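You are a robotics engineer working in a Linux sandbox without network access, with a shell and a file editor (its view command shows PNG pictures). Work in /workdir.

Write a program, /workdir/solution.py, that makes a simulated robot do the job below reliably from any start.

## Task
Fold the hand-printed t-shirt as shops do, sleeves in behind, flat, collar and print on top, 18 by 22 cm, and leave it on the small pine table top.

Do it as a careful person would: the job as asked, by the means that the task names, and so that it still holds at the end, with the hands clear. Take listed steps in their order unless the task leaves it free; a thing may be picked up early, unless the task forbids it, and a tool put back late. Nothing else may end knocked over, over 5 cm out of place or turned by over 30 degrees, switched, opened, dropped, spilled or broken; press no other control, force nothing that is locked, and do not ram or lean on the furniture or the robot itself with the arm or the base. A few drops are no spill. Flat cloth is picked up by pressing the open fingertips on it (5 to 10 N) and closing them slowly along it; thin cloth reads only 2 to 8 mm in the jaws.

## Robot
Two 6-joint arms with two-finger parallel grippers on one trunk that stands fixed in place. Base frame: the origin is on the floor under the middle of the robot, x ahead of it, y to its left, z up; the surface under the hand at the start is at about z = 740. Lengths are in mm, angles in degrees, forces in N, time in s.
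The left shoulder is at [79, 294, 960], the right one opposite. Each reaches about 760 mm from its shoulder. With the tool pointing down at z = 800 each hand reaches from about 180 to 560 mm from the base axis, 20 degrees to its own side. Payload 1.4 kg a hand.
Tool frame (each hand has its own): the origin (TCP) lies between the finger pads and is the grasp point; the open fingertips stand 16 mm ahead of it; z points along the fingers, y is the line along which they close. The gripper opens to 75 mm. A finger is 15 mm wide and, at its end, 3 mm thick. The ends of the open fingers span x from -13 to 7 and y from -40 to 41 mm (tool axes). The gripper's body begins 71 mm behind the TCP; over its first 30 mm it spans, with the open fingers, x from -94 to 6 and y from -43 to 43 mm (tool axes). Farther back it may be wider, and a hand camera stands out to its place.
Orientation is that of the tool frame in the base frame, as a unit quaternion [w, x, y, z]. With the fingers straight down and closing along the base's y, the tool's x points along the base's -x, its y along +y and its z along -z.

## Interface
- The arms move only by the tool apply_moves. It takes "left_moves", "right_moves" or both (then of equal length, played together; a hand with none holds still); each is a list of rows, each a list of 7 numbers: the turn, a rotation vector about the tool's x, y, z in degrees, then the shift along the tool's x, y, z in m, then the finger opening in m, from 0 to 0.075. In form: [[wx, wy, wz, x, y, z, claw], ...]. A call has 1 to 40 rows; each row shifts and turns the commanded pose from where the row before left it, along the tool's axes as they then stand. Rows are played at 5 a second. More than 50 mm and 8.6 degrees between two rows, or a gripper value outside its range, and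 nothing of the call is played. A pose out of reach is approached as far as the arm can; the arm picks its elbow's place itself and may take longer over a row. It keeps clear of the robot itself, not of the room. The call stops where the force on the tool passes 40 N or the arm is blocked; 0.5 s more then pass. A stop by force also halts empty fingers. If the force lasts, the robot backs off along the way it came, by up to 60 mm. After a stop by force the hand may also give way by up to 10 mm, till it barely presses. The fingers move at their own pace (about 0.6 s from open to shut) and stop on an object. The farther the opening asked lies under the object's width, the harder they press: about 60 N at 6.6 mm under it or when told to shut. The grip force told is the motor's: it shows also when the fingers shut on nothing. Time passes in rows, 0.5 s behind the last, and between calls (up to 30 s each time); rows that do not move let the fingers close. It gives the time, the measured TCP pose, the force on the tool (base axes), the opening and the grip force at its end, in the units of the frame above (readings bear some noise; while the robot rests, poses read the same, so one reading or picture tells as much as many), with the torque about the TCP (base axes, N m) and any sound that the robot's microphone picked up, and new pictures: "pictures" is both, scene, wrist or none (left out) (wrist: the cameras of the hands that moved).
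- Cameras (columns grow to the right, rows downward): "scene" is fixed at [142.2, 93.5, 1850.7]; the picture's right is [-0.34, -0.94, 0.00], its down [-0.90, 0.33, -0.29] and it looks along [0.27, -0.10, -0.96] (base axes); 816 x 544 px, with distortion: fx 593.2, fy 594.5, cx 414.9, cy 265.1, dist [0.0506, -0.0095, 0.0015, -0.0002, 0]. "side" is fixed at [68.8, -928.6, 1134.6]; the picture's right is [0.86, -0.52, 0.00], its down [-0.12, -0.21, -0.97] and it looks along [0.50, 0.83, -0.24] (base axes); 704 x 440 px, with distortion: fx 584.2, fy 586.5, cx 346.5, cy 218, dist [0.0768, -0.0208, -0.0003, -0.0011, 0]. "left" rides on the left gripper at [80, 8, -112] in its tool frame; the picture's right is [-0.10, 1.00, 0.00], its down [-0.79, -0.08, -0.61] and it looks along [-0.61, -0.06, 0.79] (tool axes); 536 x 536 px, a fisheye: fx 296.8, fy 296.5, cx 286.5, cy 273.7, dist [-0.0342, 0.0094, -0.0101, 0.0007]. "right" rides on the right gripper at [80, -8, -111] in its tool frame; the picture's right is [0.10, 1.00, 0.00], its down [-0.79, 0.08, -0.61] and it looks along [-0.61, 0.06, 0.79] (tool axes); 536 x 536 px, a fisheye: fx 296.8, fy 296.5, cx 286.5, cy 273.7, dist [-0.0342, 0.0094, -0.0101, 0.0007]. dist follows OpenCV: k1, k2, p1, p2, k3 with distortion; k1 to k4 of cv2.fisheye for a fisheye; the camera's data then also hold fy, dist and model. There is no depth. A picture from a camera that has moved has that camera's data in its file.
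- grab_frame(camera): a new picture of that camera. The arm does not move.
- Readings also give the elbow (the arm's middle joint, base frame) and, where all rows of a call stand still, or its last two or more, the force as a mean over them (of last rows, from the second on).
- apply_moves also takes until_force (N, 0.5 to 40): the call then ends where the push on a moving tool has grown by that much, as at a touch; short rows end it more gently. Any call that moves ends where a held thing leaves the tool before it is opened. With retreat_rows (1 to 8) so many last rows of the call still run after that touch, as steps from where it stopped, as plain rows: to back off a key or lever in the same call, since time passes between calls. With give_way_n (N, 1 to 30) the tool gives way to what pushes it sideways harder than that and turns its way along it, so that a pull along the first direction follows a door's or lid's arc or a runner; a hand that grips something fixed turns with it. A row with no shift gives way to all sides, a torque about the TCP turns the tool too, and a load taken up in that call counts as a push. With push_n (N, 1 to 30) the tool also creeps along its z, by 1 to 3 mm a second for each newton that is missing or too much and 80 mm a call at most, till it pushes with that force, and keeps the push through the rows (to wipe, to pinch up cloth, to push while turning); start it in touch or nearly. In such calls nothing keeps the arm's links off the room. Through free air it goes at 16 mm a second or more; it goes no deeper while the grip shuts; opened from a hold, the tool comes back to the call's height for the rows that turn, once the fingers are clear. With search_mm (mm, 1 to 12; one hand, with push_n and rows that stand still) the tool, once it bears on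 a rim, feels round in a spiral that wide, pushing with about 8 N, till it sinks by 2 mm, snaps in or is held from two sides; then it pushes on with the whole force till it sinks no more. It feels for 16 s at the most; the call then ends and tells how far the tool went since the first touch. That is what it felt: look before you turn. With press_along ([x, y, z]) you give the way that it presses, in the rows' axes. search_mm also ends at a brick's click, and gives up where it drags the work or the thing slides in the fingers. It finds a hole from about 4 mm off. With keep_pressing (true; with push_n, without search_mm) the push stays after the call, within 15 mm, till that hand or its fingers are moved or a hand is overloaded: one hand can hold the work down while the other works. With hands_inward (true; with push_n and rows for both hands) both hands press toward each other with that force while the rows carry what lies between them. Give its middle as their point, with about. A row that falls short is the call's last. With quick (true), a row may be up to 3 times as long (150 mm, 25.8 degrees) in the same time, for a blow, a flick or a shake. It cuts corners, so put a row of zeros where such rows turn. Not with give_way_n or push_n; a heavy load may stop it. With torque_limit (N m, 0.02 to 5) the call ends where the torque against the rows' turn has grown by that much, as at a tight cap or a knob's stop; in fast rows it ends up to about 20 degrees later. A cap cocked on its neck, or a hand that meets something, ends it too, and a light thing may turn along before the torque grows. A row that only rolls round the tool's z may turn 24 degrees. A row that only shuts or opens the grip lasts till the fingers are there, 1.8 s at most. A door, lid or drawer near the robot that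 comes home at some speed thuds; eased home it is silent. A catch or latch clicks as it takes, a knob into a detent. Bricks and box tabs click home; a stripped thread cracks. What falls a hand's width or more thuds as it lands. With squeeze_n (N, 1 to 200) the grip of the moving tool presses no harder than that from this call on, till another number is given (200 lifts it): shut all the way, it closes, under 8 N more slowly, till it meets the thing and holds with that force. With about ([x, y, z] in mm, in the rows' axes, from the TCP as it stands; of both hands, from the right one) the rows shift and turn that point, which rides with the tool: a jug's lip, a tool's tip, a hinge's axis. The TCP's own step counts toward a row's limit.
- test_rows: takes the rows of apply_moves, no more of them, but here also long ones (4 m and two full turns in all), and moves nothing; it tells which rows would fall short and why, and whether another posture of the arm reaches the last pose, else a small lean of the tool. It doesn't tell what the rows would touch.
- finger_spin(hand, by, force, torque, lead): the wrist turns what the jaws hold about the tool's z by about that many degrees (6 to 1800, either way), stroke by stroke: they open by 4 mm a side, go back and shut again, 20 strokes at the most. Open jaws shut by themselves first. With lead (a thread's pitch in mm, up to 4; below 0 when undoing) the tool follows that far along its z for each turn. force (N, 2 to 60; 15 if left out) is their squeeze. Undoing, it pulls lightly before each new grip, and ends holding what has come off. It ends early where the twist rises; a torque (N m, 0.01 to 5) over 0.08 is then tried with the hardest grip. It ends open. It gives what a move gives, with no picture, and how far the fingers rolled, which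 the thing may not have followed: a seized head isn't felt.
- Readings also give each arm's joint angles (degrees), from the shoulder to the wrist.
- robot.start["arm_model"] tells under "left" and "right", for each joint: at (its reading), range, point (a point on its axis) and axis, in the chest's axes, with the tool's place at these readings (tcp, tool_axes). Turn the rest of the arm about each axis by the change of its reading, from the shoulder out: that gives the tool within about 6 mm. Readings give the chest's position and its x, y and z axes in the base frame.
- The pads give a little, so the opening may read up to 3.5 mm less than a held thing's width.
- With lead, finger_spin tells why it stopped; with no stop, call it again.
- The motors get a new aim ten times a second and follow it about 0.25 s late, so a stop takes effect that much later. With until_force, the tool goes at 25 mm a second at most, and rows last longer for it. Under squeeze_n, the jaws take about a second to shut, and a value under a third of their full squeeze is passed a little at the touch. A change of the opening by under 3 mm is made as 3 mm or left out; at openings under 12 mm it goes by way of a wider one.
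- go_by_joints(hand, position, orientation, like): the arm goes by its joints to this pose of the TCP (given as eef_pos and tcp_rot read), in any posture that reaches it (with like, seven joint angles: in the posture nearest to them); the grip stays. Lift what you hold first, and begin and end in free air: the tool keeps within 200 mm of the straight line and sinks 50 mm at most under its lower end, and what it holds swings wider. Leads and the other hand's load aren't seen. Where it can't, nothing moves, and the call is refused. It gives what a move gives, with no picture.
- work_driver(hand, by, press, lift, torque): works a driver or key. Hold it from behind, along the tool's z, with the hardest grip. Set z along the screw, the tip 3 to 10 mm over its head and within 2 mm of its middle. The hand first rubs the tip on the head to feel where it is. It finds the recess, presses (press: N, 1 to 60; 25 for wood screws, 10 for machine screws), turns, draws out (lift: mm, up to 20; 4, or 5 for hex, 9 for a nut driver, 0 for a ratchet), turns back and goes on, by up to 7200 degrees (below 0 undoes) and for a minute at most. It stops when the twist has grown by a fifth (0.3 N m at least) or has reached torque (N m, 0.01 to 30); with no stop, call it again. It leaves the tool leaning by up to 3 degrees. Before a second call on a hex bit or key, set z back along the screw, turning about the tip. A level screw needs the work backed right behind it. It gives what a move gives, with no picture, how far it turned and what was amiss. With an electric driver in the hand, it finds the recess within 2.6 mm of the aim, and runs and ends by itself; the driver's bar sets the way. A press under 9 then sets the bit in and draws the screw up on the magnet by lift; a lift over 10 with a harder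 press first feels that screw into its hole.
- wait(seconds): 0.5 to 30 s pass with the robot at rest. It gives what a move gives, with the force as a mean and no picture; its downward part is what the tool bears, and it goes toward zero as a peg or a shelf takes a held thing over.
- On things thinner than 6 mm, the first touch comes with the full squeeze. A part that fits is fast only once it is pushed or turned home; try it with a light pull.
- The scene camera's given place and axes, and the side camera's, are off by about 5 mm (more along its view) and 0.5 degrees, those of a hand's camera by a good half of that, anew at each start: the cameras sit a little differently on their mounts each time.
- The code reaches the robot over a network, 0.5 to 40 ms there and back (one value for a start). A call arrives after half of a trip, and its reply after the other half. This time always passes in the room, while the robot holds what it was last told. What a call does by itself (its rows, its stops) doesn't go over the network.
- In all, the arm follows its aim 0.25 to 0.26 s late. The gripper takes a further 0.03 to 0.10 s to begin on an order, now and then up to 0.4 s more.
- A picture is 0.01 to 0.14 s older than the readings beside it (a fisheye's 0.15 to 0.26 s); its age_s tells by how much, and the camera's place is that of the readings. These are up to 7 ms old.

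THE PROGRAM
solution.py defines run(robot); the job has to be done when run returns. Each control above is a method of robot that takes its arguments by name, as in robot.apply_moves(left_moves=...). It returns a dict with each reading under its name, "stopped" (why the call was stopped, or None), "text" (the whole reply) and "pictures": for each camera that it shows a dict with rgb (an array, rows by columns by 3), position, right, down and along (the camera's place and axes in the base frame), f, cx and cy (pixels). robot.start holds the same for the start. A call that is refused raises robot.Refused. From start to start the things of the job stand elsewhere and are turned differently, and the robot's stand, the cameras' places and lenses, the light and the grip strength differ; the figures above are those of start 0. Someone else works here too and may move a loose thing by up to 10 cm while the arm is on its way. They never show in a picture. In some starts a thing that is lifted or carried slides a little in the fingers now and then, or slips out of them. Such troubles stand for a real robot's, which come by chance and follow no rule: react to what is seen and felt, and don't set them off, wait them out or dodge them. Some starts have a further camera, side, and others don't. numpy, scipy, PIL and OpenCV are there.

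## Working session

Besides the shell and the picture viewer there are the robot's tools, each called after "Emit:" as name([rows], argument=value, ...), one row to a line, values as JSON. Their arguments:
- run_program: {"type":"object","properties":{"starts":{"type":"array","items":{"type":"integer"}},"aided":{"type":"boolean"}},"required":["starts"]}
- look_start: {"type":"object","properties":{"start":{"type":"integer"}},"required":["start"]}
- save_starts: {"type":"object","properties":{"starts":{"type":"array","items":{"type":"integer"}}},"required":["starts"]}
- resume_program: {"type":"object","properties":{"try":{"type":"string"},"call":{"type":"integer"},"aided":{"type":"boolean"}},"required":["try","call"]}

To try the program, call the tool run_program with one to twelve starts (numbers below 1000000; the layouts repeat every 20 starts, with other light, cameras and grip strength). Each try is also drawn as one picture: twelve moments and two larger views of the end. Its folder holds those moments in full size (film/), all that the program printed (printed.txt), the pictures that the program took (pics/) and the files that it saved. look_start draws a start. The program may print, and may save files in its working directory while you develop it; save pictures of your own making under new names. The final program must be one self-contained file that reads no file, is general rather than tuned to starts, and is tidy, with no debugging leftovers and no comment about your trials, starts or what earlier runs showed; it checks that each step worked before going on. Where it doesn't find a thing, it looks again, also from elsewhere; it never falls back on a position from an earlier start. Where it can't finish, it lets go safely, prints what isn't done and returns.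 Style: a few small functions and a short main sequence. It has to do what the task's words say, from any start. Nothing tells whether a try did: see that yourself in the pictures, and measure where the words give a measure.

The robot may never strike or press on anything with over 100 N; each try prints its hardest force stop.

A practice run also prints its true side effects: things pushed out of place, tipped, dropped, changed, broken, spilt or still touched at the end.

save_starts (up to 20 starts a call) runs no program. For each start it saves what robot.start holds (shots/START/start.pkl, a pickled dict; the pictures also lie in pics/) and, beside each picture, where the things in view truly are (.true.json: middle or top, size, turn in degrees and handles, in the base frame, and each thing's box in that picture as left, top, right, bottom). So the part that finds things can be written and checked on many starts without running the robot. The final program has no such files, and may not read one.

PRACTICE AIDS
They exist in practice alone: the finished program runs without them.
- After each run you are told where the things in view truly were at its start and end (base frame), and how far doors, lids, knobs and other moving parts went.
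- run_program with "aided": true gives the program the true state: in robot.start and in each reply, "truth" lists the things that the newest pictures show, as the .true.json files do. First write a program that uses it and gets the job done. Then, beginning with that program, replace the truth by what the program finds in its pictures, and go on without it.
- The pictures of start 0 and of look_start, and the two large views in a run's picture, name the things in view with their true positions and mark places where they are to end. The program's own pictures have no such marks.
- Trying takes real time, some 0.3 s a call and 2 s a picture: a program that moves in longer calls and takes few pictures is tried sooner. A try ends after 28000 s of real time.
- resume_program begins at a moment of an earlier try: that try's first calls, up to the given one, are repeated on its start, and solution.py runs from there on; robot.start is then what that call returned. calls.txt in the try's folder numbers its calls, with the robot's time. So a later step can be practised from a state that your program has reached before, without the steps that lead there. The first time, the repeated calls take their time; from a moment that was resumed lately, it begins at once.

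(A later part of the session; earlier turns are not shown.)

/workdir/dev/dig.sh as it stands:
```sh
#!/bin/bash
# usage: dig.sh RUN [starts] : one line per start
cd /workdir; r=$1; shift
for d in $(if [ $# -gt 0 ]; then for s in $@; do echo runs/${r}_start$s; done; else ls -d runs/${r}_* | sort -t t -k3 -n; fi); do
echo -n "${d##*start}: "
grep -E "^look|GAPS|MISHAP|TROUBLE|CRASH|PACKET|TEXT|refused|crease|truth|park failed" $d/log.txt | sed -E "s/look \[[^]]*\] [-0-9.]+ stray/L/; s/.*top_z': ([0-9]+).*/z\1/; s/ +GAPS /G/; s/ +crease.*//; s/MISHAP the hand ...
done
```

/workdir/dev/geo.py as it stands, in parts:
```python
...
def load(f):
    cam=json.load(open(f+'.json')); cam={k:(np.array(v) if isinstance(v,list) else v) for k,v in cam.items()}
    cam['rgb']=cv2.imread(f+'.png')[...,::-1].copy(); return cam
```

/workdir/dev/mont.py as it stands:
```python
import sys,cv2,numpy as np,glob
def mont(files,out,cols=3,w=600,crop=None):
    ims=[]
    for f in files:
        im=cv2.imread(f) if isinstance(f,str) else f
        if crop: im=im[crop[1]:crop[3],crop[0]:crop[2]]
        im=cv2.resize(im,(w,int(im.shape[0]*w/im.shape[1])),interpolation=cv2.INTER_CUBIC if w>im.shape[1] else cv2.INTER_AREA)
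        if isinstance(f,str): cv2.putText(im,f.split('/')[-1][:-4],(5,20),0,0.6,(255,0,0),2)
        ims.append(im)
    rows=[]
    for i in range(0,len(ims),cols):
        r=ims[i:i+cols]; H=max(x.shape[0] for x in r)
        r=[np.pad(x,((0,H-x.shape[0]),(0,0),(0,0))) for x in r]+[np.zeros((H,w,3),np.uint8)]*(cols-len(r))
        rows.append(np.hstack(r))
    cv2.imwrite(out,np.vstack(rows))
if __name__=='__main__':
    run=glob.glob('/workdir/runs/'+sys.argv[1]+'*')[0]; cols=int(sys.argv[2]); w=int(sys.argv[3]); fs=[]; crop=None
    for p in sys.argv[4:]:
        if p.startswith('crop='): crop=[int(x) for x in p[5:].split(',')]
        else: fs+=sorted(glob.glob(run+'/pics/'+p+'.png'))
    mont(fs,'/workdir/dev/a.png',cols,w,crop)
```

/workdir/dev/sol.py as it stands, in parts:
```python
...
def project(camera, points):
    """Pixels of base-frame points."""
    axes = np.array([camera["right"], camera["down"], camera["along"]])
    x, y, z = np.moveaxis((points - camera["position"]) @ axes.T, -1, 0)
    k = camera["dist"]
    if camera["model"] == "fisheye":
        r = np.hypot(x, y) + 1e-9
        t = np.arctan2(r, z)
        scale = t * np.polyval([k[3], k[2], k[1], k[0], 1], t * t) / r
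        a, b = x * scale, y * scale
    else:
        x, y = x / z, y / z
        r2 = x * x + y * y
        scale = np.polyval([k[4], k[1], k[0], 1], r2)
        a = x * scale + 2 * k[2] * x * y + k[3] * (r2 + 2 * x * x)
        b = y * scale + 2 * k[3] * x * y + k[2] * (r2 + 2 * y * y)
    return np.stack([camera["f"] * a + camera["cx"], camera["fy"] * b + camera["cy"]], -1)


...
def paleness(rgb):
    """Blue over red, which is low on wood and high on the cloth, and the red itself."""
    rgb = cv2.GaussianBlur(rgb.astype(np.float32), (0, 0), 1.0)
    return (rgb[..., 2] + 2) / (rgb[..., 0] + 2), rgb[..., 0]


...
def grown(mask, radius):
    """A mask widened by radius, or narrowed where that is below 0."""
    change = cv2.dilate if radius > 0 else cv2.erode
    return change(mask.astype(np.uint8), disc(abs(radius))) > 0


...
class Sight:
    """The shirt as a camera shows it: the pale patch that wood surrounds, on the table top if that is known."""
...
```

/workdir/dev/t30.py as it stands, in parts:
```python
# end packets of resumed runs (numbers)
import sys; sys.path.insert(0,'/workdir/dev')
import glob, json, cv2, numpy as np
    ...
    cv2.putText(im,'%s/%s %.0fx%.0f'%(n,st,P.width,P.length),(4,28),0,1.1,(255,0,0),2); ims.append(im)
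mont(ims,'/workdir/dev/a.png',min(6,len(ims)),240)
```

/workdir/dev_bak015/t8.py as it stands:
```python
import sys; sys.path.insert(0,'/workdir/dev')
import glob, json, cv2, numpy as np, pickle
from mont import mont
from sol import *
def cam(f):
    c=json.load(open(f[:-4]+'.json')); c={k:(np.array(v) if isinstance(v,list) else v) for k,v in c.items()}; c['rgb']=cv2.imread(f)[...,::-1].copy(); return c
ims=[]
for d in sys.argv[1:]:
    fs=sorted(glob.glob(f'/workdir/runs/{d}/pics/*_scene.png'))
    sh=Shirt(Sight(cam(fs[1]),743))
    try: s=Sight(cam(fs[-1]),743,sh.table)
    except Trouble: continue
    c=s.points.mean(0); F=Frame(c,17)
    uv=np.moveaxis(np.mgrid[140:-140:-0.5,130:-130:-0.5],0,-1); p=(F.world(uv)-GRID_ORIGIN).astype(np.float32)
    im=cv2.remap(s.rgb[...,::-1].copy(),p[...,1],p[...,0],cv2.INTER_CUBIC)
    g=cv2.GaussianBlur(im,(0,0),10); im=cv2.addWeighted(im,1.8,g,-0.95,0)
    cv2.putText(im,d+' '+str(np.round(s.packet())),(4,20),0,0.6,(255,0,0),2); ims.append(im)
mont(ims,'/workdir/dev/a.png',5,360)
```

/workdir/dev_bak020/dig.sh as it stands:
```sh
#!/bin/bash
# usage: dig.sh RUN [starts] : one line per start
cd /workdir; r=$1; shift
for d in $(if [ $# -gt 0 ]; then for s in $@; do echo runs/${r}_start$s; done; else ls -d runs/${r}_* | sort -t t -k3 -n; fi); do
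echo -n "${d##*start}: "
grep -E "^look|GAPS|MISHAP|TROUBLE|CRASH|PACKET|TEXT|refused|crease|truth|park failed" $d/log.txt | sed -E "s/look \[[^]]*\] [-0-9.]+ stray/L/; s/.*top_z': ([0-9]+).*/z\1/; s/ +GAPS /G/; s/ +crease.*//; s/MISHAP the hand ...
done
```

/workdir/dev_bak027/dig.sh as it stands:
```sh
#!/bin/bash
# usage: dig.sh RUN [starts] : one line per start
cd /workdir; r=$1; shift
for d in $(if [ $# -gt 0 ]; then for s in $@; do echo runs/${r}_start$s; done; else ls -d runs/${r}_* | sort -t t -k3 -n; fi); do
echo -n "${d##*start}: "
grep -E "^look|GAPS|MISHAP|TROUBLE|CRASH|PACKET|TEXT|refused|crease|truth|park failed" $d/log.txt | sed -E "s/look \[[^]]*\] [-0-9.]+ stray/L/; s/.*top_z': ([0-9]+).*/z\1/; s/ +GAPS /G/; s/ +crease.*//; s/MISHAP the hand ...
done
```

Emit:
run_program(starts=[38,46,54,48,22,45,57,58,59,49,50,40], aided=true)

```text
start 38: the program ran to its end; ended at 256 s after 208 calls; force stops 0; side effects: none; picture: runs/050_start38/film.png
truly, at the start (base frame, mm): small pine table top top [470.0, -39.0, 740.0], turned -90.0 degrees; hand-printed t-shirt middle [475.0, -94.0, 742.0], its own corners (two of the hem, then the upper outer ends) [[250.0, -269.0, 742.0], [237.0, 63.0, 742.0], [580.0, 163.0, 743.0], [600.0, -341.0, 743.0]], the middle of its top edge [678.0, -86.0, 742.0], 100% lying open
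truly, at the end (base frame, mm): small pine table top top [470.0, -39.0, 740.0], turned -90.0 degrees; hand-printed t-shirt middle [402.0, -29.0, 756.0], its own corners (two of the hem, then the upper outer ends) [[498.0, 44.0, 758.0], [504.0, 3.0, 755.0], [426.0, -57.0, 758.0], [424.0, -78.0, 767.0]], the middle of its top edge [476.0, 15.0, 749.0], 26% lying open; red boat layer middle [295.0, -550.0, 791.0], turned -90.0 degrees; green dune layer middle [338.0, -549.0, 791.0], turned -90.0 degrees; yellow sky layer middle [379.0, -550.0, 791.0], turned -90.0 degrees; blue wave layer middle [421.0, -550.0, 791.0], turned -90.0 degrees; layer stand middle [400.0, -550.0, 751.0], turned -90.0 degrees; white window layer middle [461.0, -549.0, 791.0], turned -90.0 degrees; purple cliff layer middle [505.0, -549.0, 791.0], turned -90.0 degrees; tunnel card plinth middle [375.0, -739.0, 750.0], turned -90.0 degrees
The folded shirt measures 186 by 221 mm.

start 46: the program ran to its end; ended at 238 s after 193 calls; force stops 0; side effects: none; picture: runs/050_start46/film.png
truly, at the start (base frame, mm): small pine table top top [520.0, -39.0, 740.0], turned -90.0 degrees; hand-printed t-shirt middle [518.0, -67.0, 742.0], its own corners (two of the hem, then the upper outer ends) [[262.0, -192.0, 742.0], [318.0, 137.0, 742.0], [674.0, 162.0, 743.0], [588.0, -335.0, 743.0]], the middle of its top edge [718.0, -101.0, 742.0], 100% lying open
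truly, at the end (base frame, mm): small pine table top top [520.0, -39.0, 740.0], turned -90.0 degrees; hand-printed t-shirt middle [436.0, -24.0, 753.0], its own corners (two of the hem, then the upper outer ends) [[518.0, 57.0, 760.0], [528.0, 6.0, 750.0], [440.0, 37.0, 749.0], [457.0, -77.0, 757.0]], the middle of its top edge [532.0, 25.0, 748.0], 26% lying open; red boat layer middle [345.0, -549.0, 791.0], turned -90.0 degrees; green dune layer middle [389.0, -549.0, 791.0], turned -90.0 degrees; yellow sky layer middle [429.0, -549.0, 791.0], turned -90.0 degrees; blue wave layer middle [471.0, -549.0, 791.0], turned -90.0 degrees; layer stand middle [450.0, -549.0, 751.0], turned -90.0 degrees; white window layer middle [511.0, -549.0, 791.0], turned -90.0 degrees; tunnel card plinth middle [425.0, -739.0, 750.0], turned -90.0 degrees; purple cliff layer middle [555.0, -549.0, 791.0], turned -90.0 degrees
The folded shirt measures 183 by 221 mm.

start 54: the program ran to its end; ended at 245 s after 195 calls; force stops 0; side effects: none; picture: runs/050_start54/film.png
truly, at the start (base frame, mm): small pine table top top [470.0, -39.0, 740.0], turned -90.0 degrees; hand-printed t-shirt middle [475.0, -9.0, 742.0], its own corners (two of the hem, then the upper outer ends) [[295.0, -231.0, 742.0], [208.0, 91.0, 742.0], [519.0, 264.0, 743.0], [652.0, -223.0, 743.0]], the middle of its top edge [671.0, 44.0, 742.0], 100% lying open
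truly, at the end (base frame, mm): small pine table top top [470.0, -39.0, 740.0], turned -90.0 degrees; hand-printed t-shirt middle [432.0, -21.0, 754.0], its own corners (two of the hem, then the upper outer ends) [[510.0, 51.0, 751.0], [513.0, 13.0, 754.0], [476.0, 18.0, 747.0], [471.0, -70.0, 760.0]], the middle of its top edge [512.0, 31.0, 749.0], 25% lying open; red boat layer middle [295.0, -549.0, 791.0], turned -90.0 degrees; green dune layer middle [339.0, -549.0, 791.0], turned -90.0 degrees; yellow sky layer middle [379.0, -549.0, 791.0], turned -90.0 degrees; blue wave layer middle [421.0, -549.0, 791.0], turned -90.0 degrees; layer stand middle [400.0, -549.0, 751.0], turned -90.0 degrees; white window layer middle [461.0, -549.0, 791.0], turned -90.0 degrees; purple cliff layer middle [505.0, -549.0, 791.0], turned -90.0 degrees; tunnel card plinth middle [375.0, -739.0, 750.0], turned -90.0 degrees
The folded shirt measures 182 by 227 mm.

start 48: the program ran to its end; ended at 244 s after 194 calls; force stops 0; side effects: none; picture: runs/050_start48/film.png
truly, at the start (base frame, mm): small pine table top top [570.0, -139.0, 740.0], turned -90.0 degrees; hand-printed t-shirt middle [557.0, -194.0, 742.0], its own corners (two of the hem, then the upper outer ends) [[336.0, -375.0, 742.0], [316.0, -42.0, 742.0], [656.0, 65.0, 743.0], [687.0, -439.0, 743.0]], the middle of its top edge [760.0, -182.0, 742.0], 100% lying open
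truly, at the end (base frame, mm): small pine table top top [570.0, -139.0, 740.0], turned -90.0 degrees; hand-printed t-shirt middle [429.0, -58.0, 755.0], its own corners (two of the hem, then the upper outer ends) [[500.0, 36.0, 758.0], [529.0, -20.0, 754.0], [472.0, -39.0, 755.0], [465.0, -100.0, 755.0]], the middle of its top edge [498.0, -7.0, 748.0], 26% lying open; red boat layer middle [395.0, -649.0, 791.0], turned -90.0 degrees; green dune layer middle [439.0, -649.0, 791.0], turned -90.0 degrees; yellow sky layer middle [479.0, -649.0, 791.0], turned -90.0 degrees; blue wave layer middle [521.0, -649.0, 791.0], turned -90.0 degrees; layer stand middle [500.0, -649.0, 751.0], turned -90.0 degrees; white window layer middle [561.0, -649.0, 791.0], turned -90.0 degrees
The folded shirt measures 184 by 218 mm.

start 22: the program ran to its end; ended at 241 s after 194 calls; force stops 0; side effects: none; picture: runs/050_start22/film.png
truly, at the start (base frame, mm): small pine table top top [570.0, -189.0, 740.0], turned -90.0 degrees; hand-printed t-shirt middle [563.0, -212.0, 742.0], its own corners (two of the hem, then the upper outer ends) [[349.0, -401.0, 742.0], [316.0, -69.0, 742.0], [653.0, 50.0, 743.0], [702.0, -452.0, 743.0]], the middle of its top edge [765.0, -193.0, 742.0], 100% lying open
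truly, at the end (base frame, mm): small pine table top top [570.0, -189.0, 740.0], turned -90.0 degrees; hand-printed t-shirt middle [443.0, -16.0, 754.0], its own corners (two of the hem, then the upper outer ends) [[522.0, 55.0, 757.0], [529.0, 26.0, 755.0], [463.0, 13.0, 747.0], [486.0, -60.0, 755.0]], the middle of its top edge [540.0, 33.0, 750.0], 25% lying open; red boat layer middle [395.0, -700.0, 791.0], turned -90.0 degrees; green dune layer middle [438.0, -699.0, 791.0], turned -90.0 degrees; yellow sky layer middle [479.0, -700.0, 791.0], turned -90.0 degrees; blue wave layer middle [521.0, -700.0, 791.0], turned -90.0 degrees; layer stand middle [500.0, -700.0, 751.0], turned -90.0 degrees; white window layer middle [561.0, -699.0, 791.0], turned -90.0 degrees
The folded shirt measures 176 by 223 mm.

start 45: the program ran to its end; ended at 283 s after 232 calls; force stops 0; side effects: none; picture: runs/050_start45/film.png
truly, at the start (base frame, mm): small pine table top top [470.0, -39.0, 740.0], turned -90.0 degrees; hand-printed t-shirt middle [474.0, -1.0, 742.0], its own corners (two of the hem, then the upper outer ends) [[281.0, -211.0, 742.0], [213.0, 115.0, 742.0], [534.0, 269.0, 743.0], [638.0, -224.0, 743.0]], the middle of its top edge [673.0, 41.0, 742.0], 100% lying open
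truly, at the end (base frame, mm): small pine table top top [470.0, -39.0, 740.0], turned -90.0 degrees; hand-printed t-shirt middle [446.0, -5.0, 754.0], its own corners (two of the hem, then the upper outer ends) [[532.0, 60.0, 753.0], [533.0, 28.0, 749.0], [489.0, -3.0, 749.0], [477.0, -64.0, 754.0]], the middle of its top edge [546.0, 23.0, 748.0], 24% lying open; red boat layer middle [295.0, -549.0, 791.0], turned -90.0 degrees; green dune layer middle [339.0, -549.0, 791.0], turned -90.0 degrees; yellow sky layer middle [379.0, -549.0, 791.0], turned -90.0 degrees; blue wave layer middle [421.0, -549.0, 791.0], turned -90.0 degrees; layer stand middle [400.0, -549.0, 751.0], turned -90.0 degrees; white window layer middle [461.0, -549.0, 791.0], turned -90.0 degrees; tunnel card plinth middle [375.0, -739.0, 750.0], turned -90.0 degrees; purple cliff layer middle [505.0, -549.0, 791.0], turned -90.0 degrees
Trying again: a hand did not catch the cloth.
Trying again: a hand did not catch the cloth.
The folded shirt measures 177 by 222 mm.

start 57: the program ran to its end; ended at 237 s after 191 calls; force stops 0; side effects: none; picture: runs/050_start57/film.png
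truly, at the start (base frame, mm): small pine table top top [520.0, -89.0, 740.0], turned -90.0 degrees; hand-printed t-shirt middle [515.0, -79.0, 742.0], its own corners (two of the hem, then the upper outer ends) [[336.0, -301.0, 742.0], [247.0, 20.0, 742.0], [559.0, 194.0, 743.0], [693.0, -292.0, 743.0]], the middle of its top edge [710.0, -25.0, 742.0], 100% lying open
truly, at the end (base frame, mm): small pine table top top [520.0, -89.0, 740.0], turned -90.0 degrees; hand-printed t-shirt middle [444.0, -2.0, 754.0], its own corners (two of the hem, then the upper outer ends) [[531.0, 67.0, 756.0], [540.0, 18.0, 754.0], [488.0, -5.0, 755.0], [468.0, -47.0, 754.0]], the middle of its top edge [534.0, 38.0, 746.0], 25% lying open; red boat layer middle [345.0, -600.0, 791.0], turned -90.0 degrees; green dune layer middle [388.0, -599.0, 791.0], turned -90.0 degrees; yellow sky layer middle [429.0, -600.0, 791.0], turned -90.0 degrees; blue wave layer middle [471.0, -600.0, 791.0], turned -90.0 degrees; layer stand middle [450.0, -600.0, 751.0], turned -90.0 degrees; white window layer middle [511.0, -599.0, 791.0], turned -90.0 degrees; purple cliff layer middle [555.0, -599.0, 791.0], turned -90.0 degrees; tunnel card plinth middle [425.0, -789.0, 750.0], turned -90.0 degrees
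The folded shirt measures 182 by 224 mm.

start 58: the program ran to its end; ended at 235 s after 189 calls; force stops 0; side effects: none; picture: runs/050_start58/film.png
truly, at the start (base frame, mm): small pine table top top [470.0, -39.0, 740.0], turned -90.0 degrees; hand-printed t-shirt middle [475.0, -94.0, 742.0], its own corners (two of the hem, then the upper outer ends) [[251.0, -269.0, 742.0], [237.0, 63.0, 742.0], [580.0, 163.0, 743.0], [600.0, -341.0, 743.0]], the middle of its top edge [678.0, -85.0, 742.0], 100% lying open
truly, at the end (base frame, mm): small pine table top top [470.0, -39.0, 740.0], turned -90.0 degrees; hand-printed t-shirt middle [455.0, -24.0, 754.0], its own corners (two of the hem, then the upper outer ends) [[538.0, 48.0, 755.0], [541.0, 4.0, 752.0], [479.0, 29.0, 756.0], [482.0, -81.0, 758.0]], the middle of its top edge [547.0, 23.0, 754.0], 25% lying open; red boat layer middle [295.0, -549.0, 791.0], turned -90.0 degrees; green dune layer middle [339.0, -549.0, 791.0], turned -90.0 degrees; yellow sky layer middle [379.0, -549.0, 791.0], turned -90.0 degrees; blue wave layer middle [421.0, -549.0, 791.0], turned -90.0 degrees; layer stand middle [400.0, -549.0, 751.0], turned -90.0 degrees; white window layer middle [461.0, -549.0, 791.0], turned -90.0 degrees; purple cliff layer middle [505.0, -549.0, 791.0], turned -90.0 degrees; tunnel card plinth middle [375.0, -739.0, 750.0], turned -90.0 degrees
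The folded shirt measures 182 by 218 mm.

start 59: the program ran to its end; ended at 145 s after 147 calls; force stops 0; side effects: none; picture: runs/050_start59/film.png
truly, at the start (base frame, mm): small pine table top top [420.0, -139.0, 740.0], turned -90.0 degrees; hand-printed t-shirt middle [440.0, -186.0, 742.0], its own corners (two of the hem, then the upper outer ends) [[171.0, -282.0, 742.0], [263.0, 38.0, 742.0], [620.0, 25.0, 743.0], [481.0, -460.0, 743.0]], the middle of its top edge [635.0, -242.0, 742.0], 100% lying open
truly, at the end (base frame, mm): small pine table top top [420.0, -139.0, 740.0], turned -90.0 degrees; hand-printed t-shirt middle [440.0, -186.0, 742.0], its own corners (two of the hem, then the upper outer ends) [[171.0, -282.0, 742.0], [263.0, 38.0, 742.0], [620.0, 25.0, 743.0], [481.0, -460.0, 743.0]], the middle of its top edge [635.0, -242.0, 742.0], 100% lying open; red boat layer middle [245.0, -650.0, 791.0], turned -90.0 degrees; green dune layer middle [288.0, -649.0, 791.0], turned -90.0 degrees; yellow sky layer middle [329.0, -650.0, 791.0], turned -90.0 degrees; blue wave layer middle [371.0, -650.0, 791.0], turned -90.0 degrees; layer stand middle [350.0, -650.0, 751.0], turned -90.0 degrees; white window layer middle [411.0, -649.0, 791.0], turned -90.0 degrees; purple cliff layer middle [455.0, -649.0, 791.0], turned -90.0 degrees; tunnel card plinth middle [325.0, -839.0, 750.0], turned -90.0 degrees
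In the scene camera's picture, no open shirt is in view.
In the scene camera's picture, no open shirt is in view.
Trying again: the shirt has been moved.
In the scene camera's picture, the shirt does not lie flat in the shape it should have.
In the scene camera's picture, the shirt does not lie flat in the shape it should have.
Trying again: the shirt has been moved.
In the scene camera's picture, the shirt does not lie flat in the shape it should have.
In the scene camera's picture, the shirt does not lie flat in the shape it should have.
Trying again: the shirt has been moved.
In the scene camera's picture, the shirt does not lie flat in the shape it should have.
In the scene camera's picture, the shirt does not lie flat in the shape it should have.
Trying again: the shirt has been moved.
In the scene camera's picture, the shirt does not lie flat in the shape it should have.
In the scene camera's picture, the shirt does not lie flat in the shape it should have.
Trying again: the shirt has been moved.
In the scene camera's picture, the shirt does not lie flat in the shape it should have.
In the scene camera's picture, the shirt does not lie flat in the shape it should have.
Trying again: the shirt has been moved.
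In the scene camera's picture, the shirt does not lie flat in the shape it should have.
In the scene camera's picture, the shirt does not lie flat in the shape it should have.
Not done: a fold failed time after time.

start 49: the program ran to its end; ended at 243 s after 192 calls; force stops 0; side effects: none; picture: runs/050_start49/film.png
truly, at the start (base frame, mm): small pine table top top [420.0, -39.0, 740.0], turned -90.0 degrees; hand-printed t-shirt middle [437.0, -2.0, 742.0], its own corners (two of the hem, then the upper outer ends) [[194.0, -152.0, 742.0], [218.0, 180.0, 742.0], [569.0, 241.0, 743.0], [534.0, -262.0, 743.0]], the middle of its top edge [639.0, -17.0, 742.0], 100% lying open
truly, at the end (base frame, mm): small pine table top top [420.0, -39.0, 740.0], turned -90.0 degrees; hand-printed t-shirt middle [439.0, -11.0, 754.0], its own corners (two of the hem, then the upper outer ends) [[529.0, 62.0, 757.0], [525.0, 18.0, 753.0], [490.0, 6.0, 745.0], [470.0, -68.0, 757.0]], the middle of its top edge [526.0, 30.0, 750.0], 26% lying open; red boat layer middle [245.0, -550.0, 791.0], turned -90.0 degrees; green dune layer middle [288.0, -549.0, 791.0], turned -90.0 degrees; yellow sky layer middle [329.0, -550.0, 791.0], turned -90.0 degrees; blue wave layer middle [371.0, -550.0, 791.0], turned -90.0 degrees; white window layer middle [411.0, -549.0, 791.0], turned -90.0 degrees; layer stand middle [350.0, -550.0, 751.0], turned -90.0 degrees; purple cliff layer middle [455.0, -549.0, 791.0], turned -90.0 degrees; tunnel card plinth middle [325.0, -739.0, 750.0], turned -90.0 degrees
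The folded shirt measures 184 by 220 mm.

start 50: the program ran to its end; ended at 242 s after 192 calls; force stops 0; side effects: none; picture: runs/050_start50/film.png
truly, at the start (base frame, mm): small pine table top top [470.0, -89.0, 740.0], turned -90.0 degrees; hand-printed t-shirt middle [493.0, -71.0, 742.0], its own corners (two of the hem, then the upper outer ends) [[270.0, -248.0, 742.0], [254.0, 85.0, 742.0], [596.0, 187.0, 743.0], [620.0, -317.0, 743.0]], the middle of its top edge [696.0, -61.0, 742.0], 100% lying open
truly, at the end (base frame, mm): small pine table top top [470.0, -89.0, 740.0], turned -90.0 degrees; hand-printed t-shirt middle [436.0, -38.0, 755.0], its own corners (two of the hem, then the upper outer ends) [[532.0, 36.0, 758.0], [524.0, 0.0, 754.0], [464.0, 2.0, 756.0], [456.0, -98.0, 770.0]], the middle of its top edge [505.0, 4.0, 747.0], 25% lying open; red boat layer middle [295.0, -600.0, 791.0], turned -90.0 degrees; green dune layer middle [338.0, -599.0, 791.0], turned -90.0 degrees; yellow sky layer middle [379.0, -600.0, 791.0], turned -90.0 degrees; blue wave layer middle [421.0, -600.0, 791.0], turned -90.0 degrees; layer stand middle [400.0, -600.0, 751.0], turned -90.0 degrees; white window layer middle [461.0, -599.0, 791.0], turned -90.0 degrees; purple cliff layer middle [505.0, -599.0, 791.0], turned -90.0 degrees; tunnel card plinth middle [375.0, -789.0, 750.0], turned -90.0 degrees
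The folded shirt measures 176 by 227 mm.

start 40: the program ran to its end; ended at 238 s after 192 calls; force stops 0; side effects: none; picture: runs/050_start40/film.png
truly, at the start (base frame, mm): small pine table top top [520.0, -39.0, 740.0], turned -90.0 degrees; hand-printed t-shirt middle [479.0, -14.0, 742.0], its own corners (two of the hem, then the upper outer ends) [[226.0, -145.0, 742.0], [274.0, 184.0, 742.0], [629.0, 219.0, 743.0], [556.0, -280.0, 743.0]], the middle of its top edge [680.0, -43.0, 742.0], 100% lying open
truly, at the end (base frame, mm): small pine table top top [520.0, -39.0, 740.0], turned -90.0 degrees; hand-printed t-shirt middle [438.0, -40.0, 753.0], its own corners (two of the hem, then the upper outer ends) [[524.0, 40.0, 758.0], [526.0, 2.0, 753.0], [469.0, -1.0, 744.0], [470.0, -104.0, 756.0]], the middle of its top edge [517.0, 22.0, 753.0], 26% lying open; red boat layer middle [345.0, -550.0, 791.0], turned -90.0 degrees; green dune layer middle [388.0, -549.0, 791.0], turned -90.0 degrees; yellow sky layer middle [429.0, -550.0, 791.0], turned -90.0 degrees; blue wave layer middle [471.0, -550.0, 791.0], turned -90.0 degrees; layer stand middle [450.0, -550.0, 751.0], turned -90.0 degrees; white window layer middle [511.0, -549.0, 791.0], turned -90.0 degrees; tunnel card plinth middle [425.0, -739.0, 750.0], turned -90.0 degrees; purple cliff layer middle [555.0, -549.0, 791.0], turned -90.0 degrees
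The folded shirt measures 181 by 223 mm.
```

```bash
cd /workdir; bash dev/dig.sh 050 | grep -v ^59; cat > dev/t31.py <<'EOF'
import sys; sys.path.insert(0,'/workdir/dev')
import glob, json, cv2, numpy as np
import sol; from sol import *
sol.log=lambda *a:None
def cam(f):
    c=json.load(open(f[:-4]+'.json')); c={k:(np.array(v) if isinstance(v,list) else v) for k,v in c.items()}; c['rgb']=cv2.imread(f)[...,::-1].copy(); return c
f=sorted(glob.glob('/workdir/runs/%s/pics/*_scene.png'%sys.argv[1]))[1]; c=cam(f); s=Sight(c,743); print(c['position'],s.level)
v=s.rgb[...,::-1].copy(); v[s.mask&~grown(s.mask,-2)]=(0,0,255)
pale,red=paleness(s.rgb); p=cv2.cvtColor(np.clip((pale-0.2)*255,0,255).astype(np.uint8),cv2.COLOR_GRAY2BGR)
cut=lambda a:cv2.resize(a[::-1,::-1][200:880,500:1150],(520,544),interpolation=cv2.INTER_AREA)
cv2.imwrite('/workdir/dev/a.png',np.hstack([c['rgb'][...,::-1],cut(v),cut(p)]))
EOF
python3 dev/t31.py 050_start59
```

```text
22: L 3.9  G[2 1.9]  L 3 [91 93 93 90 89] L 2 [95 93 91 90 90] G[3 2.6]  L 4 [168 174 170 173 162] short L 12 [168 171 169 174 159] G[2 4.1] PACKET 177 215 97.2 z807 PACKET 177 223 138.9 z781 z780 z780 z778 PACKET 176 222 136.7 z778 

38: L 5.9  G[3 2.0]  L 5 [93 91 88 87 87] L 5 [94 89 87 86 87] G[2 2.1]  L 4 [172 174 173 171 167] short L 12 [175 173 174 171 163] G[3 3.5] PACKET 184 227 114.7 z793 PACKET 184 226 116.5 z793 PACKET 184 225 117.1 z793 z792 z792 z792 PACKET 185 221 117.0 z792 

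40: L 3.9  G[4 2.5]  L 6 [87 83 80 77 74] L 5 [90 82 80 77 76] G[3 2.0]  L 5 [176 175 176 174 170] short L 9 [176 175 177 173 165] G[2 3.6] PACKET 180 226 128.3 z786 PACKET 181 224 131.2 z780 z780 z780 z775 PACKET 181 223 133.0 z775 

45: L 3.3  G[4 3.0]  L 4 [92 92 90 86 83] L 3 [92 90 88 86 86] G[3 0.0] MISHAP a hand did not catch the cloth L 5 [89 90 89 87 85] G[2 0.0] MISHAP a hand did not catch the cloth L 9 [89 89 89 87 85] G[3 2.4]  L 4 [166 169 172 167 161] L 7 [168 166 169 167 160] G[3 3.4] PACKET 175 220 129.1 z806 PACKET 175 220 130.1 z794 z786 z785 z781 PACKET 177 222 133.7 z781 

46: L 5.8  G[3 1.9]  L 5 [92 89 85 84 82] L 5 [95 88 86 83 82] G[3 3.1]  L 4 [177 175 173 170 164] short L 11 [178 174 173 169 160] G[3 4.0] PACKET 182 218 97.4 z811 PACKET 181 222 132.5 z781 z778 z778 z774 PACKET 182 221 134.1 z774 

48: L 4.7  G[4 1.9]  L 4 [93 91 88 87 88] L 2 [97 92 89 85 86] G[2 1.6]  L 5 [176 177 172 168 165] short L 19 [180 177 171 169 159] G[4 3.5] PACKET 183 222 119.5 z794 PACKET 183 221 119.9 z791 z789 z789 z787 PACKET 184 217 121.0 z787 

49: L 5.0  G[2 1.9]  L 5 [87 83 81 80 79] L 5 [90 81 80 80 80] G[3 3.4]  L 4 [172 174 175 174 170] L 10 [176 177 175 173 167] G[2 4.2] PACKET 183 220 131.7 z791 PACKET 183 220 132.1 z784 z781 z781 z777 PACKET 184 219 133.1 z777 

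50: L 2.9  G[4 2.9]  L 12 [92 86 78 71 68] L 10 [92 84 79 71 70] G[2 1.8]  L 6 [171 170 169 163 158] short L 14 [168 170 170 163 156] G[2 3.6] PACKET 177 232 118.8 z802 PACKET 177 231 118.6 z793 z792 z793 z784 PACKET 176 226 120.5 z784 

54: L 5.0  G[4 3.6]  L 5 [91 92 90 87 83] L 4 [92 90 89 86 86] G[2 1.6]  L 5 [174 177 175 170 165] short L 15 [175 176 175 171 159] G[4 4.0] PACKET 181 214 127.6 z815 PACKET 182 226 140.4 z780 z778 z778 z776 PACKET 182 226 140.4 z776 

57: L 5.1  G[3 2.1]  L 5 [96 95 94 91 89] L 5 [99 94 92 92 91] G[2 1.8]  L 5 [172 169 171 168 163] L 17 [171 175 173 168 157] G[3 2.6] PACKET 180 222 129.7 z792 PACKET 180 224 130.9 z783 z780 z780 z776 PACKET 181 224 131.0 z776 

58: L 4.7  G[4 1.9]  L 6 [89 87 83 80 80] L 5 [91 85 82 81 81] G[3 2.9]  L 4 [176 178 176 174 170] short L 7 [178 174 175 174 168] G[3 3.6] PACKET 180 218 121.0 z811 PACKET 180 218 134.1 z786 z785 z786 z782 PACKET 181 217 134.9 z782 


[ 194.8 -952.8 1462.1] 0.53
```

View /workdir/dev/a.png

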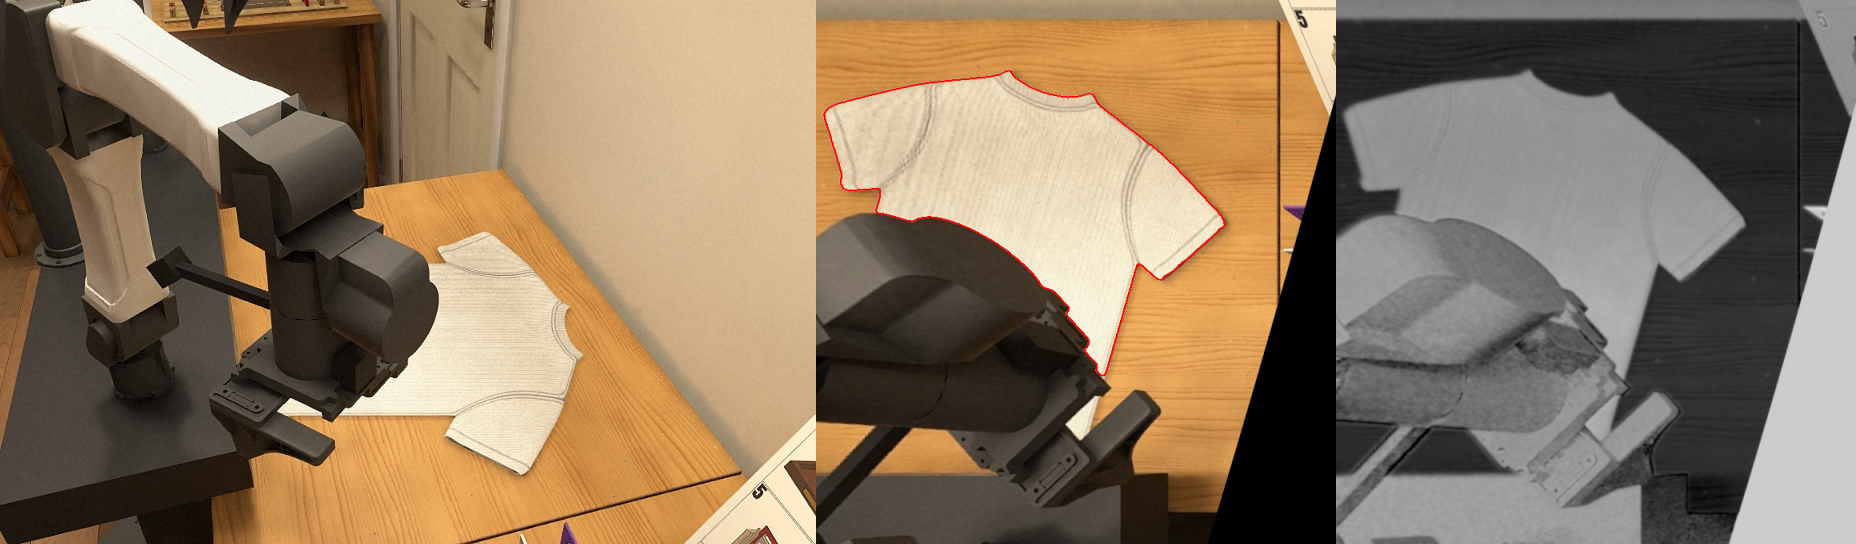

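Emit:
save_starts(starts=[1000,1001,1002,1003,1004,1005,1006,1007,1008,1009,1010,1011,1012,1013,1014,1015,1016,1017,1018,1019])

```text
shots/1000: start.pkl, pics/000_scene.true.json, pics/000_right.true.json, pics/000_left.true.json, pics/000_side.true.json
shots/1001: start.pkl, pics/000_scene.true.json, pics/000_right.true.json, pics/000_left.true.json, pics/000_side.true.json
shots/1002: start.pkl, pics/000_scene.true.json, pics/000_right.true.json, pics/000_left.true.json, pics/000_side.true.json
shots/1003: start.pkl, pics/000_scene.true.json, pics/000_right.true.json, pics/000_left.true.json, pics/000_side.true.json
shots/1004: start.pkl, pics/000_scene.true.json, pics/000_right.true.json, pics/000_left.true.json, pics/000_side.true.json
shots/1005: start.pkl, pics/000_scene.true.json, pics/000_right.true.json, pics/000_left.true.json, pics/000_side.true.json
shots/1006: start.pkl, pics/000_scene.true.json, pics/000_right.true.json, pics/000_left.true.json, pics/000_side.true.json
shots/1007: start.pkl, pics/000_scene.true.json, pics/000_right.true.json, pics/000_left.true.json, pics/000_side.true.json
shots/1008: start.pkl, pics/000_scene.true.json, pics/000_right.true.json, pics/000_left.true.json, pics/000_side.true.json
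shots/1009: start.pkl, pics/000_scene.true.json, pics/000_right.true.json, pics/000_left.true.json, pics/000_side.true.json
shots/1010: start.pkl, pics/000_scene.true.json, pics/000_right.true.json, pics/000_left.true.json, pics/000_side.true.json
shots/1011: start.pkl, pics/000_scene.true.json, pics/000_right.true.json, pics/000_left.true.json, pics/000_side.true.json
shots/1012: start.pkl, pics/000_scene.true.json, pics/000_right.true.json, pics/000_left.true.json, pics/000_side.true.json
shots/1013: start.pkl, pics/000_scene.true.json, pics/000_right.true.json, pics/000_left.true.json, pics/000_side.true.json
shots/1014: start.pkl, pics/000_scene.true.json, pics/000_right.true.json, pics/000_left.true.json, pics/000_side.true.json
shots/1015: start.pkl, pics/000_scene.true.json, pics/000_right.true.json, pics/000_left.true.json, pics/000_side.true.json
shots/1016: start.pkl, pics/000_scene.true.json, pics/000_right.true.json, pics/000_left.true.json, pics/000_side.true.json
shots/1017: start.pkl, pics/000_scene.true.json, pics/000_right.true.json, pics/000_left.true.json, pics/000_side.true.json
shots/1018: start.pkl, pics/000_scene.true.json, pics/000_right.true.json, pics/000_left.true.json, pics/000_side.true.json
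shots/1019: start.pkl, pics/000_scene.true.json, pics/000_right.true.json, pics/000_left.true.json, pics/000_side.true.json
```

```bash
cd /workdir && cat > dev/cams.py <<'EOF'
import glob,json,re,numpy as np
C={}
for f in glob.glob('/workdir/runs/*/pics/000_scene.json')+glob.glob('/workdir/shots/*/pics/000_scene.json')+glob.glob('/workdir/shots/*/pics/*scene.json'):
    m=re.search(r'(?:start|shots/)(\d+)/',f); C[int(m.group(1))]=json.load(open(f))
if __name__=='__main__':
    print(len(C))
    print('; '.join('%d:%s'%(k,','.join('%d'%(x/10) for x in C[k]['position'])) for k in sorted(C,key=lambda k:C[k]['position'][1])))
EOF
python3 dev/cams.py
```

```text
80
59:19,-95,146; 51:54,-51,182; 3:64,-43,218; 10:61,-41,183; 24:17,-36,182; 1017:16,-36,219; 31:62,-33,187; 41:28,-33,188; 53:61,-33,186; 43:61,-29,186; 44:50,-29,189; 6:71,-28,185; 47:45,-27,190; 7:52,-25,190; 23:45,-23,189; 34:42,-22,189; 29:37,-21,189; 26:15,-21,184; 33:53,-20,190; 25:63,-19,223; 35:15,-19,222; 28:2,-17,216; 1003:43,-17,190; 1018:31,-16,190; 46:33,-16,189; 50:59,-13,189; 12:6,-13,183; 1002:4,-12,217; 58:46,-12,191; 21:16,-12,187; 1015:28,-12,189; 1001:10,-12,222; 14:57,-10,190; 1007:23,-10,189; 1010:24,-10,189; 1016:14,-9,186; 1012:31,-8,190; 37:12,-8,185; 18:60,-8,189; 45:49,-7,191; 32:16,-7,186; 1000:58,-6,190; 2:55,-6,190; 22:54,-6,190; 36:35,-6,190; 1004:59,-5,190; 52:16,-5,186; 27:19,-4,188; 55:48,-3,191; 1005:49,-1,191; 42:70,0,187; 8:76,1,186; 4:60,1,189; 38:58,2,189; 1019:7,2,185; 20:72,3,187; 48:40,3,189; 1006:15,4,222; 1:0,4,218; 11:8,4,183; 40:17,5,186; 56:22,5,187; 30:17,8,186; 1009:4,9,185; 54:8,9,184; 0:14,9,185; 9:45,9,190; 19:8,11,220; 49:16,13,187; 1014:12,13,222; 1011:7,13,218; 1008:25,14,220; 17:18,15,184; 1013:66,15,185; 39:15,16,183; 5:15,17,185; 16:67,19,186; 15:62,21,223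; 57:72,21,183; 13:21,34,217
```

Emit:
save_starts(starts=[1020,1021,1022,1023,1024,1025,1026,1027,1028,1029,1030,1031,1032,1033,1034,1035,1036,1037,1038,1039])

```text
shots/1020: start.pkl, pics/000_scene.true.json, pics/000_right.true.json, pics/000_left.true.json, pics/000_side.true.json
shots/1021: start.pkl, pics/000_scene.true.json, pics/000_right.true.json, pics/000_left.true.json, pics/000_side.true.json
shots/1022: start.pkl, pics/000_scene.true.json, pics/000_right.true.json, pics/000_left.true.json, pics/000_side.true.json
shots/1023: start.pkl, pics/000_scene.true.json, pics/000_right.true.json, pics/000_left.true.json, pics/000_side.true.json
shots/1024: start.pkl, pics/000_scene.true.json, pics/000_right.true.json, pics/000_left.true.json, pics/000_side.true.json
shots/1025: start.pkl, pics/000_scene.true.json, pics/000_right.true.json, pics/000_left.true.json, pics/000_side.true.json
shots/1026: start.pkl, pics/000_scene.true.json, pics/000_right.true.json, pics/000_left.true.json, pics/000_side.true.json
shots/1027: start.pkl, pics/000_scene.true.json, pics/000_right.true.json, pics/000_left.true.json, pics/000_side.true.json
shots/1028: start.pkl, pics/000_scene.true.json, pics/000_right.true.json, pics/000_left.true.json, pics/000_side.true.json
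shots/1029: start.pkl, pics/000_scene.true.json, pics/000_right.true.json, pics/000_left.true.json, pics/000_side.true.json
shots/1030: start.pkl, pics/000_scene.true.json, pics/000_right.true.json, pics/000_left.true.json, pics/000_side.true.json
shots/1031: start.pkl, pics/000_scene.true.json, pics/000_right.true.json, pics/000_left.true.json, pics/000_side.true.json
shots/1032: start.pkl, pics/000_scene.true.json, pics/000_right.true.json, pics/000_left.true.json, pics/000_side.true.json
shots/1033: start.pkl, pics/000_scene.true.json, pics/000_right.true.json, pics/000_left.true.json, pics/000_side.true.json
shots/1034: start.pkl, pics/000_scene.true.json, pics/000_right.true.json, pics/000_left.true.json, pics/000_side.true.json
shots/1035: start.pkl, pics/000_scene.true.json, pics/000_right.true.json, pics/000_left.true.json, pics/000_side.true.json
shots/1036: start.pkl, pics/000_scene.true.json, pics/000_right.true.json, pics/000_left.true.json, pics/000_side.true.json
shots/1037: start.pkl, pics/000_scene.true.json, pics/000_right.true.json, pics/000_left.true.json, pics/000_side.true.json
shots/1038: start.pkl, pics/000_scene.true.json, pics/000_right.true.json, pics/000_left.true.json, pics/000_side.true.json
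shots/1039: start.pkl, pics/000_scene.true.json, pics/000_right.true.json, pics/000_left.true.json, pics/000_side.true.json
```

Emit:
save_starts(starts=[1040,1041,1042,1043,1044,1045,1046,1047,1048,1049,1050,1051,1052,1053,1054,1055,1056,1057,1058,1059])

```text
shots/1040: start.pkl, pics/000_scene.true.json, pics/000_right.true.json, pics/000_left.true.json, pics/000_side.true.json
shots/1041: start.pkl, pics/000_scene.true.json, pics/000_right.true.json, pics/000_left.true.json, pics/000_side.true.json
shots/1042: start.pkl, pics/000_scene.true.json, pics/000_right.true.json, pics/000_left.true.json, pics/000_side.true.json
shots/1043: start.pkl, pics/000_scene.true.json, pics/000_right.true.json, pics/000_left.true.json, pics/000_side.true.json
shots/1044: start.pkl, pics/000_scene.true.json, pics/000_right.true.json, pics/000_left.true.json, pics/000_side.true.json
shots/1045: start.pkl, pics/000_scene.true.json, pics/000_right.true.json, pics/000_left.true.json, pics/000_side.true.json
shots/1046: start.pkl, pics/000_scene.true.json, pics/000_right.true.json, pics/000_left.true.json, pics/000_side.true.json
shots/1047: start.pkl, pics/000_scene.true.json, pics/000_right.true.json, pics/000_left.true.json, pics/000_side.true.json
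shots/1048: start.pkl, pics/000_scene.true.json, pics/000_right.true.json, pics/000_left.true.json, pics/000_side.true.json
shots/1049: start.pkl, pics/000_scene.true.json, pics/000_right.true.json, pics/000_left.true.json, pics/000_side.true.json
shots/1050: start.pkl, pics/000_scene.true.json, pics/000_right.true.json, pics/000_left.true.json, pics/000_side.true.json
shots/1051: start.pkl, pics/000_scene.true.json, pics/000_right.true.json, pics/000_left.true.json, pics/000_side.true.json
shots/1052: start.pkl, pics/000_scene.true.json, pics/000_right.true.json, pics/000_left.true.json, pics/000_side.true.json
shots/1053: start.pkl, pics/000_scene.true.json, pics/000_right.true.json, pics/000_left.true.json, pics/000_side.true.json
shots/1054: start.pkl, pics/000_scene.true.json, pics/000_right.true.json, pics/000_left.true.json, pics/000_side.true.json
shots/1055: start.pkl, pics/000_scene.true.json, pics/000_right.true.json, pics/000_left.true.json, pics/000_side.true.json
shots/1056: start.pkl, pics/000_scene.true.json, pics/000_right.true.json, pics/000_left.true.json, pics/000_side.true.json
shots/1057: start.pkl, pics/000_scene.true.json, pics/000_right.true.json, pics/000_left.true.json, pics/000_side.true.json
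shots/1058: start.pkl, pics/000_scene.true.json, pics/000_right.true.json, pics/000_left.true.json, pics/000_side.true.json
shots/1059: start.pkl, pics/000_scene.true.json, pics/000_right.true.json, pics/000_left.true.json, pics/000_side.true.json
```

Emit:
save_starts(starts=[1079,1099,1119,1139,1159,1179,1199,1219,1060,1061,1062,1063,1064,1065,1066,1067,1068,1069,1070,1071])

```text
shots/1079: start.pkl, pics/000_scene.true.json, pics/000_right.true.json, pics/000_left.true.json, pics/000_side.true.json
shots/1099: start.pkl, pics/000_scene.true.json, pics/000_right.true.json, pics/000_left.true.json, pics/000_side.true.json
shots/1119: start.pkl, pics/000_scene.true.json, pics/000_right.true.json, pics/000_left.true.json, pics/000_side.true.json
shots/1139: start.pkl, pics/000_scene.true.json, pics/000_right.true.json, pics/000_left.true.json, pics/000_side.true.json
shots/1159: start.pkl, pics/000_scene.true.json, pics/000_right.true.json, pics/000_left.true.json, pics/000_side.true.json
shots/1179: start.pkl, pics/000_scene.true.json, pics/000_right.true.json, pics/000_left.true.json, pics/000_side.true.json
shots/1199: start.pkl, pics/000_scene.true.json, pics/000_right.true.json, pics/000_left.true.json, pics/000_side.true.json
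shots/1219: start.pkl, pics/000_scene.true.json, pics/000_right.true.json, pics/000_left.true.json, pics/000_side.true.json
shots/1060: start.pkl, pics/000_scene.true.json, pics/000_right.true.json, pics/000_left.true.json, pics/000_side.true.json
shots/1061: start.pkl, pics/000_scene.true.json, pics/000_right.true.json, pics/000_left.true.json, pics/000_side.true.json
shots/1062: start.pkl, pics/000_scene.true.json, pics/000_right.true.json, pics/000_left.true.json, pics/000_side.true.json
shots/1063: start.pkl, pics/000_scene.true.json, pics/000_right.true.json, pics/000_left.true.json, pics/000_side.true.json
shots/1064: start.pkl, pics/000_scene.true.json, pics/000_right.true.json, pics/000_left.true.json, pics/000_side.true.json
shots/1065: start.pkl, pics/000_scene.true.json, pics/000_right.true.json, pics/000_left.true.json, pics/000_side.true.json
shots/1066: start.pkl, pics/000_scene.true.json, pics/000_right.true.json, pics/000_left.true.json, pics/000_side.true.json
shots/1067: start.pkl, pics/000_scene.true.json, pics/000_right.true.json, pics/000_left.true.json, pics/000_side.true.json
shots/1068: start.pkl, pics/000_scene.true.json, pics/000_right.true.json, pics/000_left.true.json, pics/000_side.true.json
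shots/1069: start.pkl, pics/000_scene.true.json, pics/000_right.true.json, pics/000_left.true.json, pics/000_side.true.json
shots/1070: start.pkl, pics/000_scene.true.json, pics/000_right.true.json, pics/000_left.true.json, pics/000_side.true.json
shots/1071: start.pkl, pics/000_scene.true.json, pics/000_right.true.json, pics/000_left.true.json, pics/000_side.true.json
```

```bash
cd /workdir; python3 - <<'EOF'
import sys; sys.path.insert(0,'dev')
from cams import C
print(len(C)); print([(k,[round(x) for x in c['position']]) for k,c in C.items() if abs(c['position'][1])>380 or c['position'][2]<1800 or not -20<c['position'][0]<780])
EOF
```

```text
140
[(59, [195, -953, 1462]), (10, [613, -418, 1838]), (3, [647, -432, 2185]), (51, [547, -519, 1829]), (1064, [666, -480, 2191]), (1052, [215, -448, 2191]), (1199, [-25, -117, 1828]), (1051, [128, -462, 2191])]
```

```bash
cd /workdir && sed -i "s/^mont(ims.*/mont(ims,'\/workdir\/dev\/a.png',6 if len(ims)>10 else 5,260)/" dev/t8.py && python3 dev/t8.py 050 >/dev/null; grep -E "miss right" runs/050_start45/log.txt
```

```text
   miss right [-4.8  2.3  4.9] stretch 241.9 tilt 1.4
   miss right [ 4.4 -0.3  2.5] stretch 503.2 tilt 14.3
   miss right [-1.2  1.9  2.7] stretch 499.9 tilt 18.4
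   miss right [2.9 0.4 2.3] stretch 502.8 tilt 17.9
   miss right [-1.2  4.3  3.2] stretch 302.0 tilt 19.8
```

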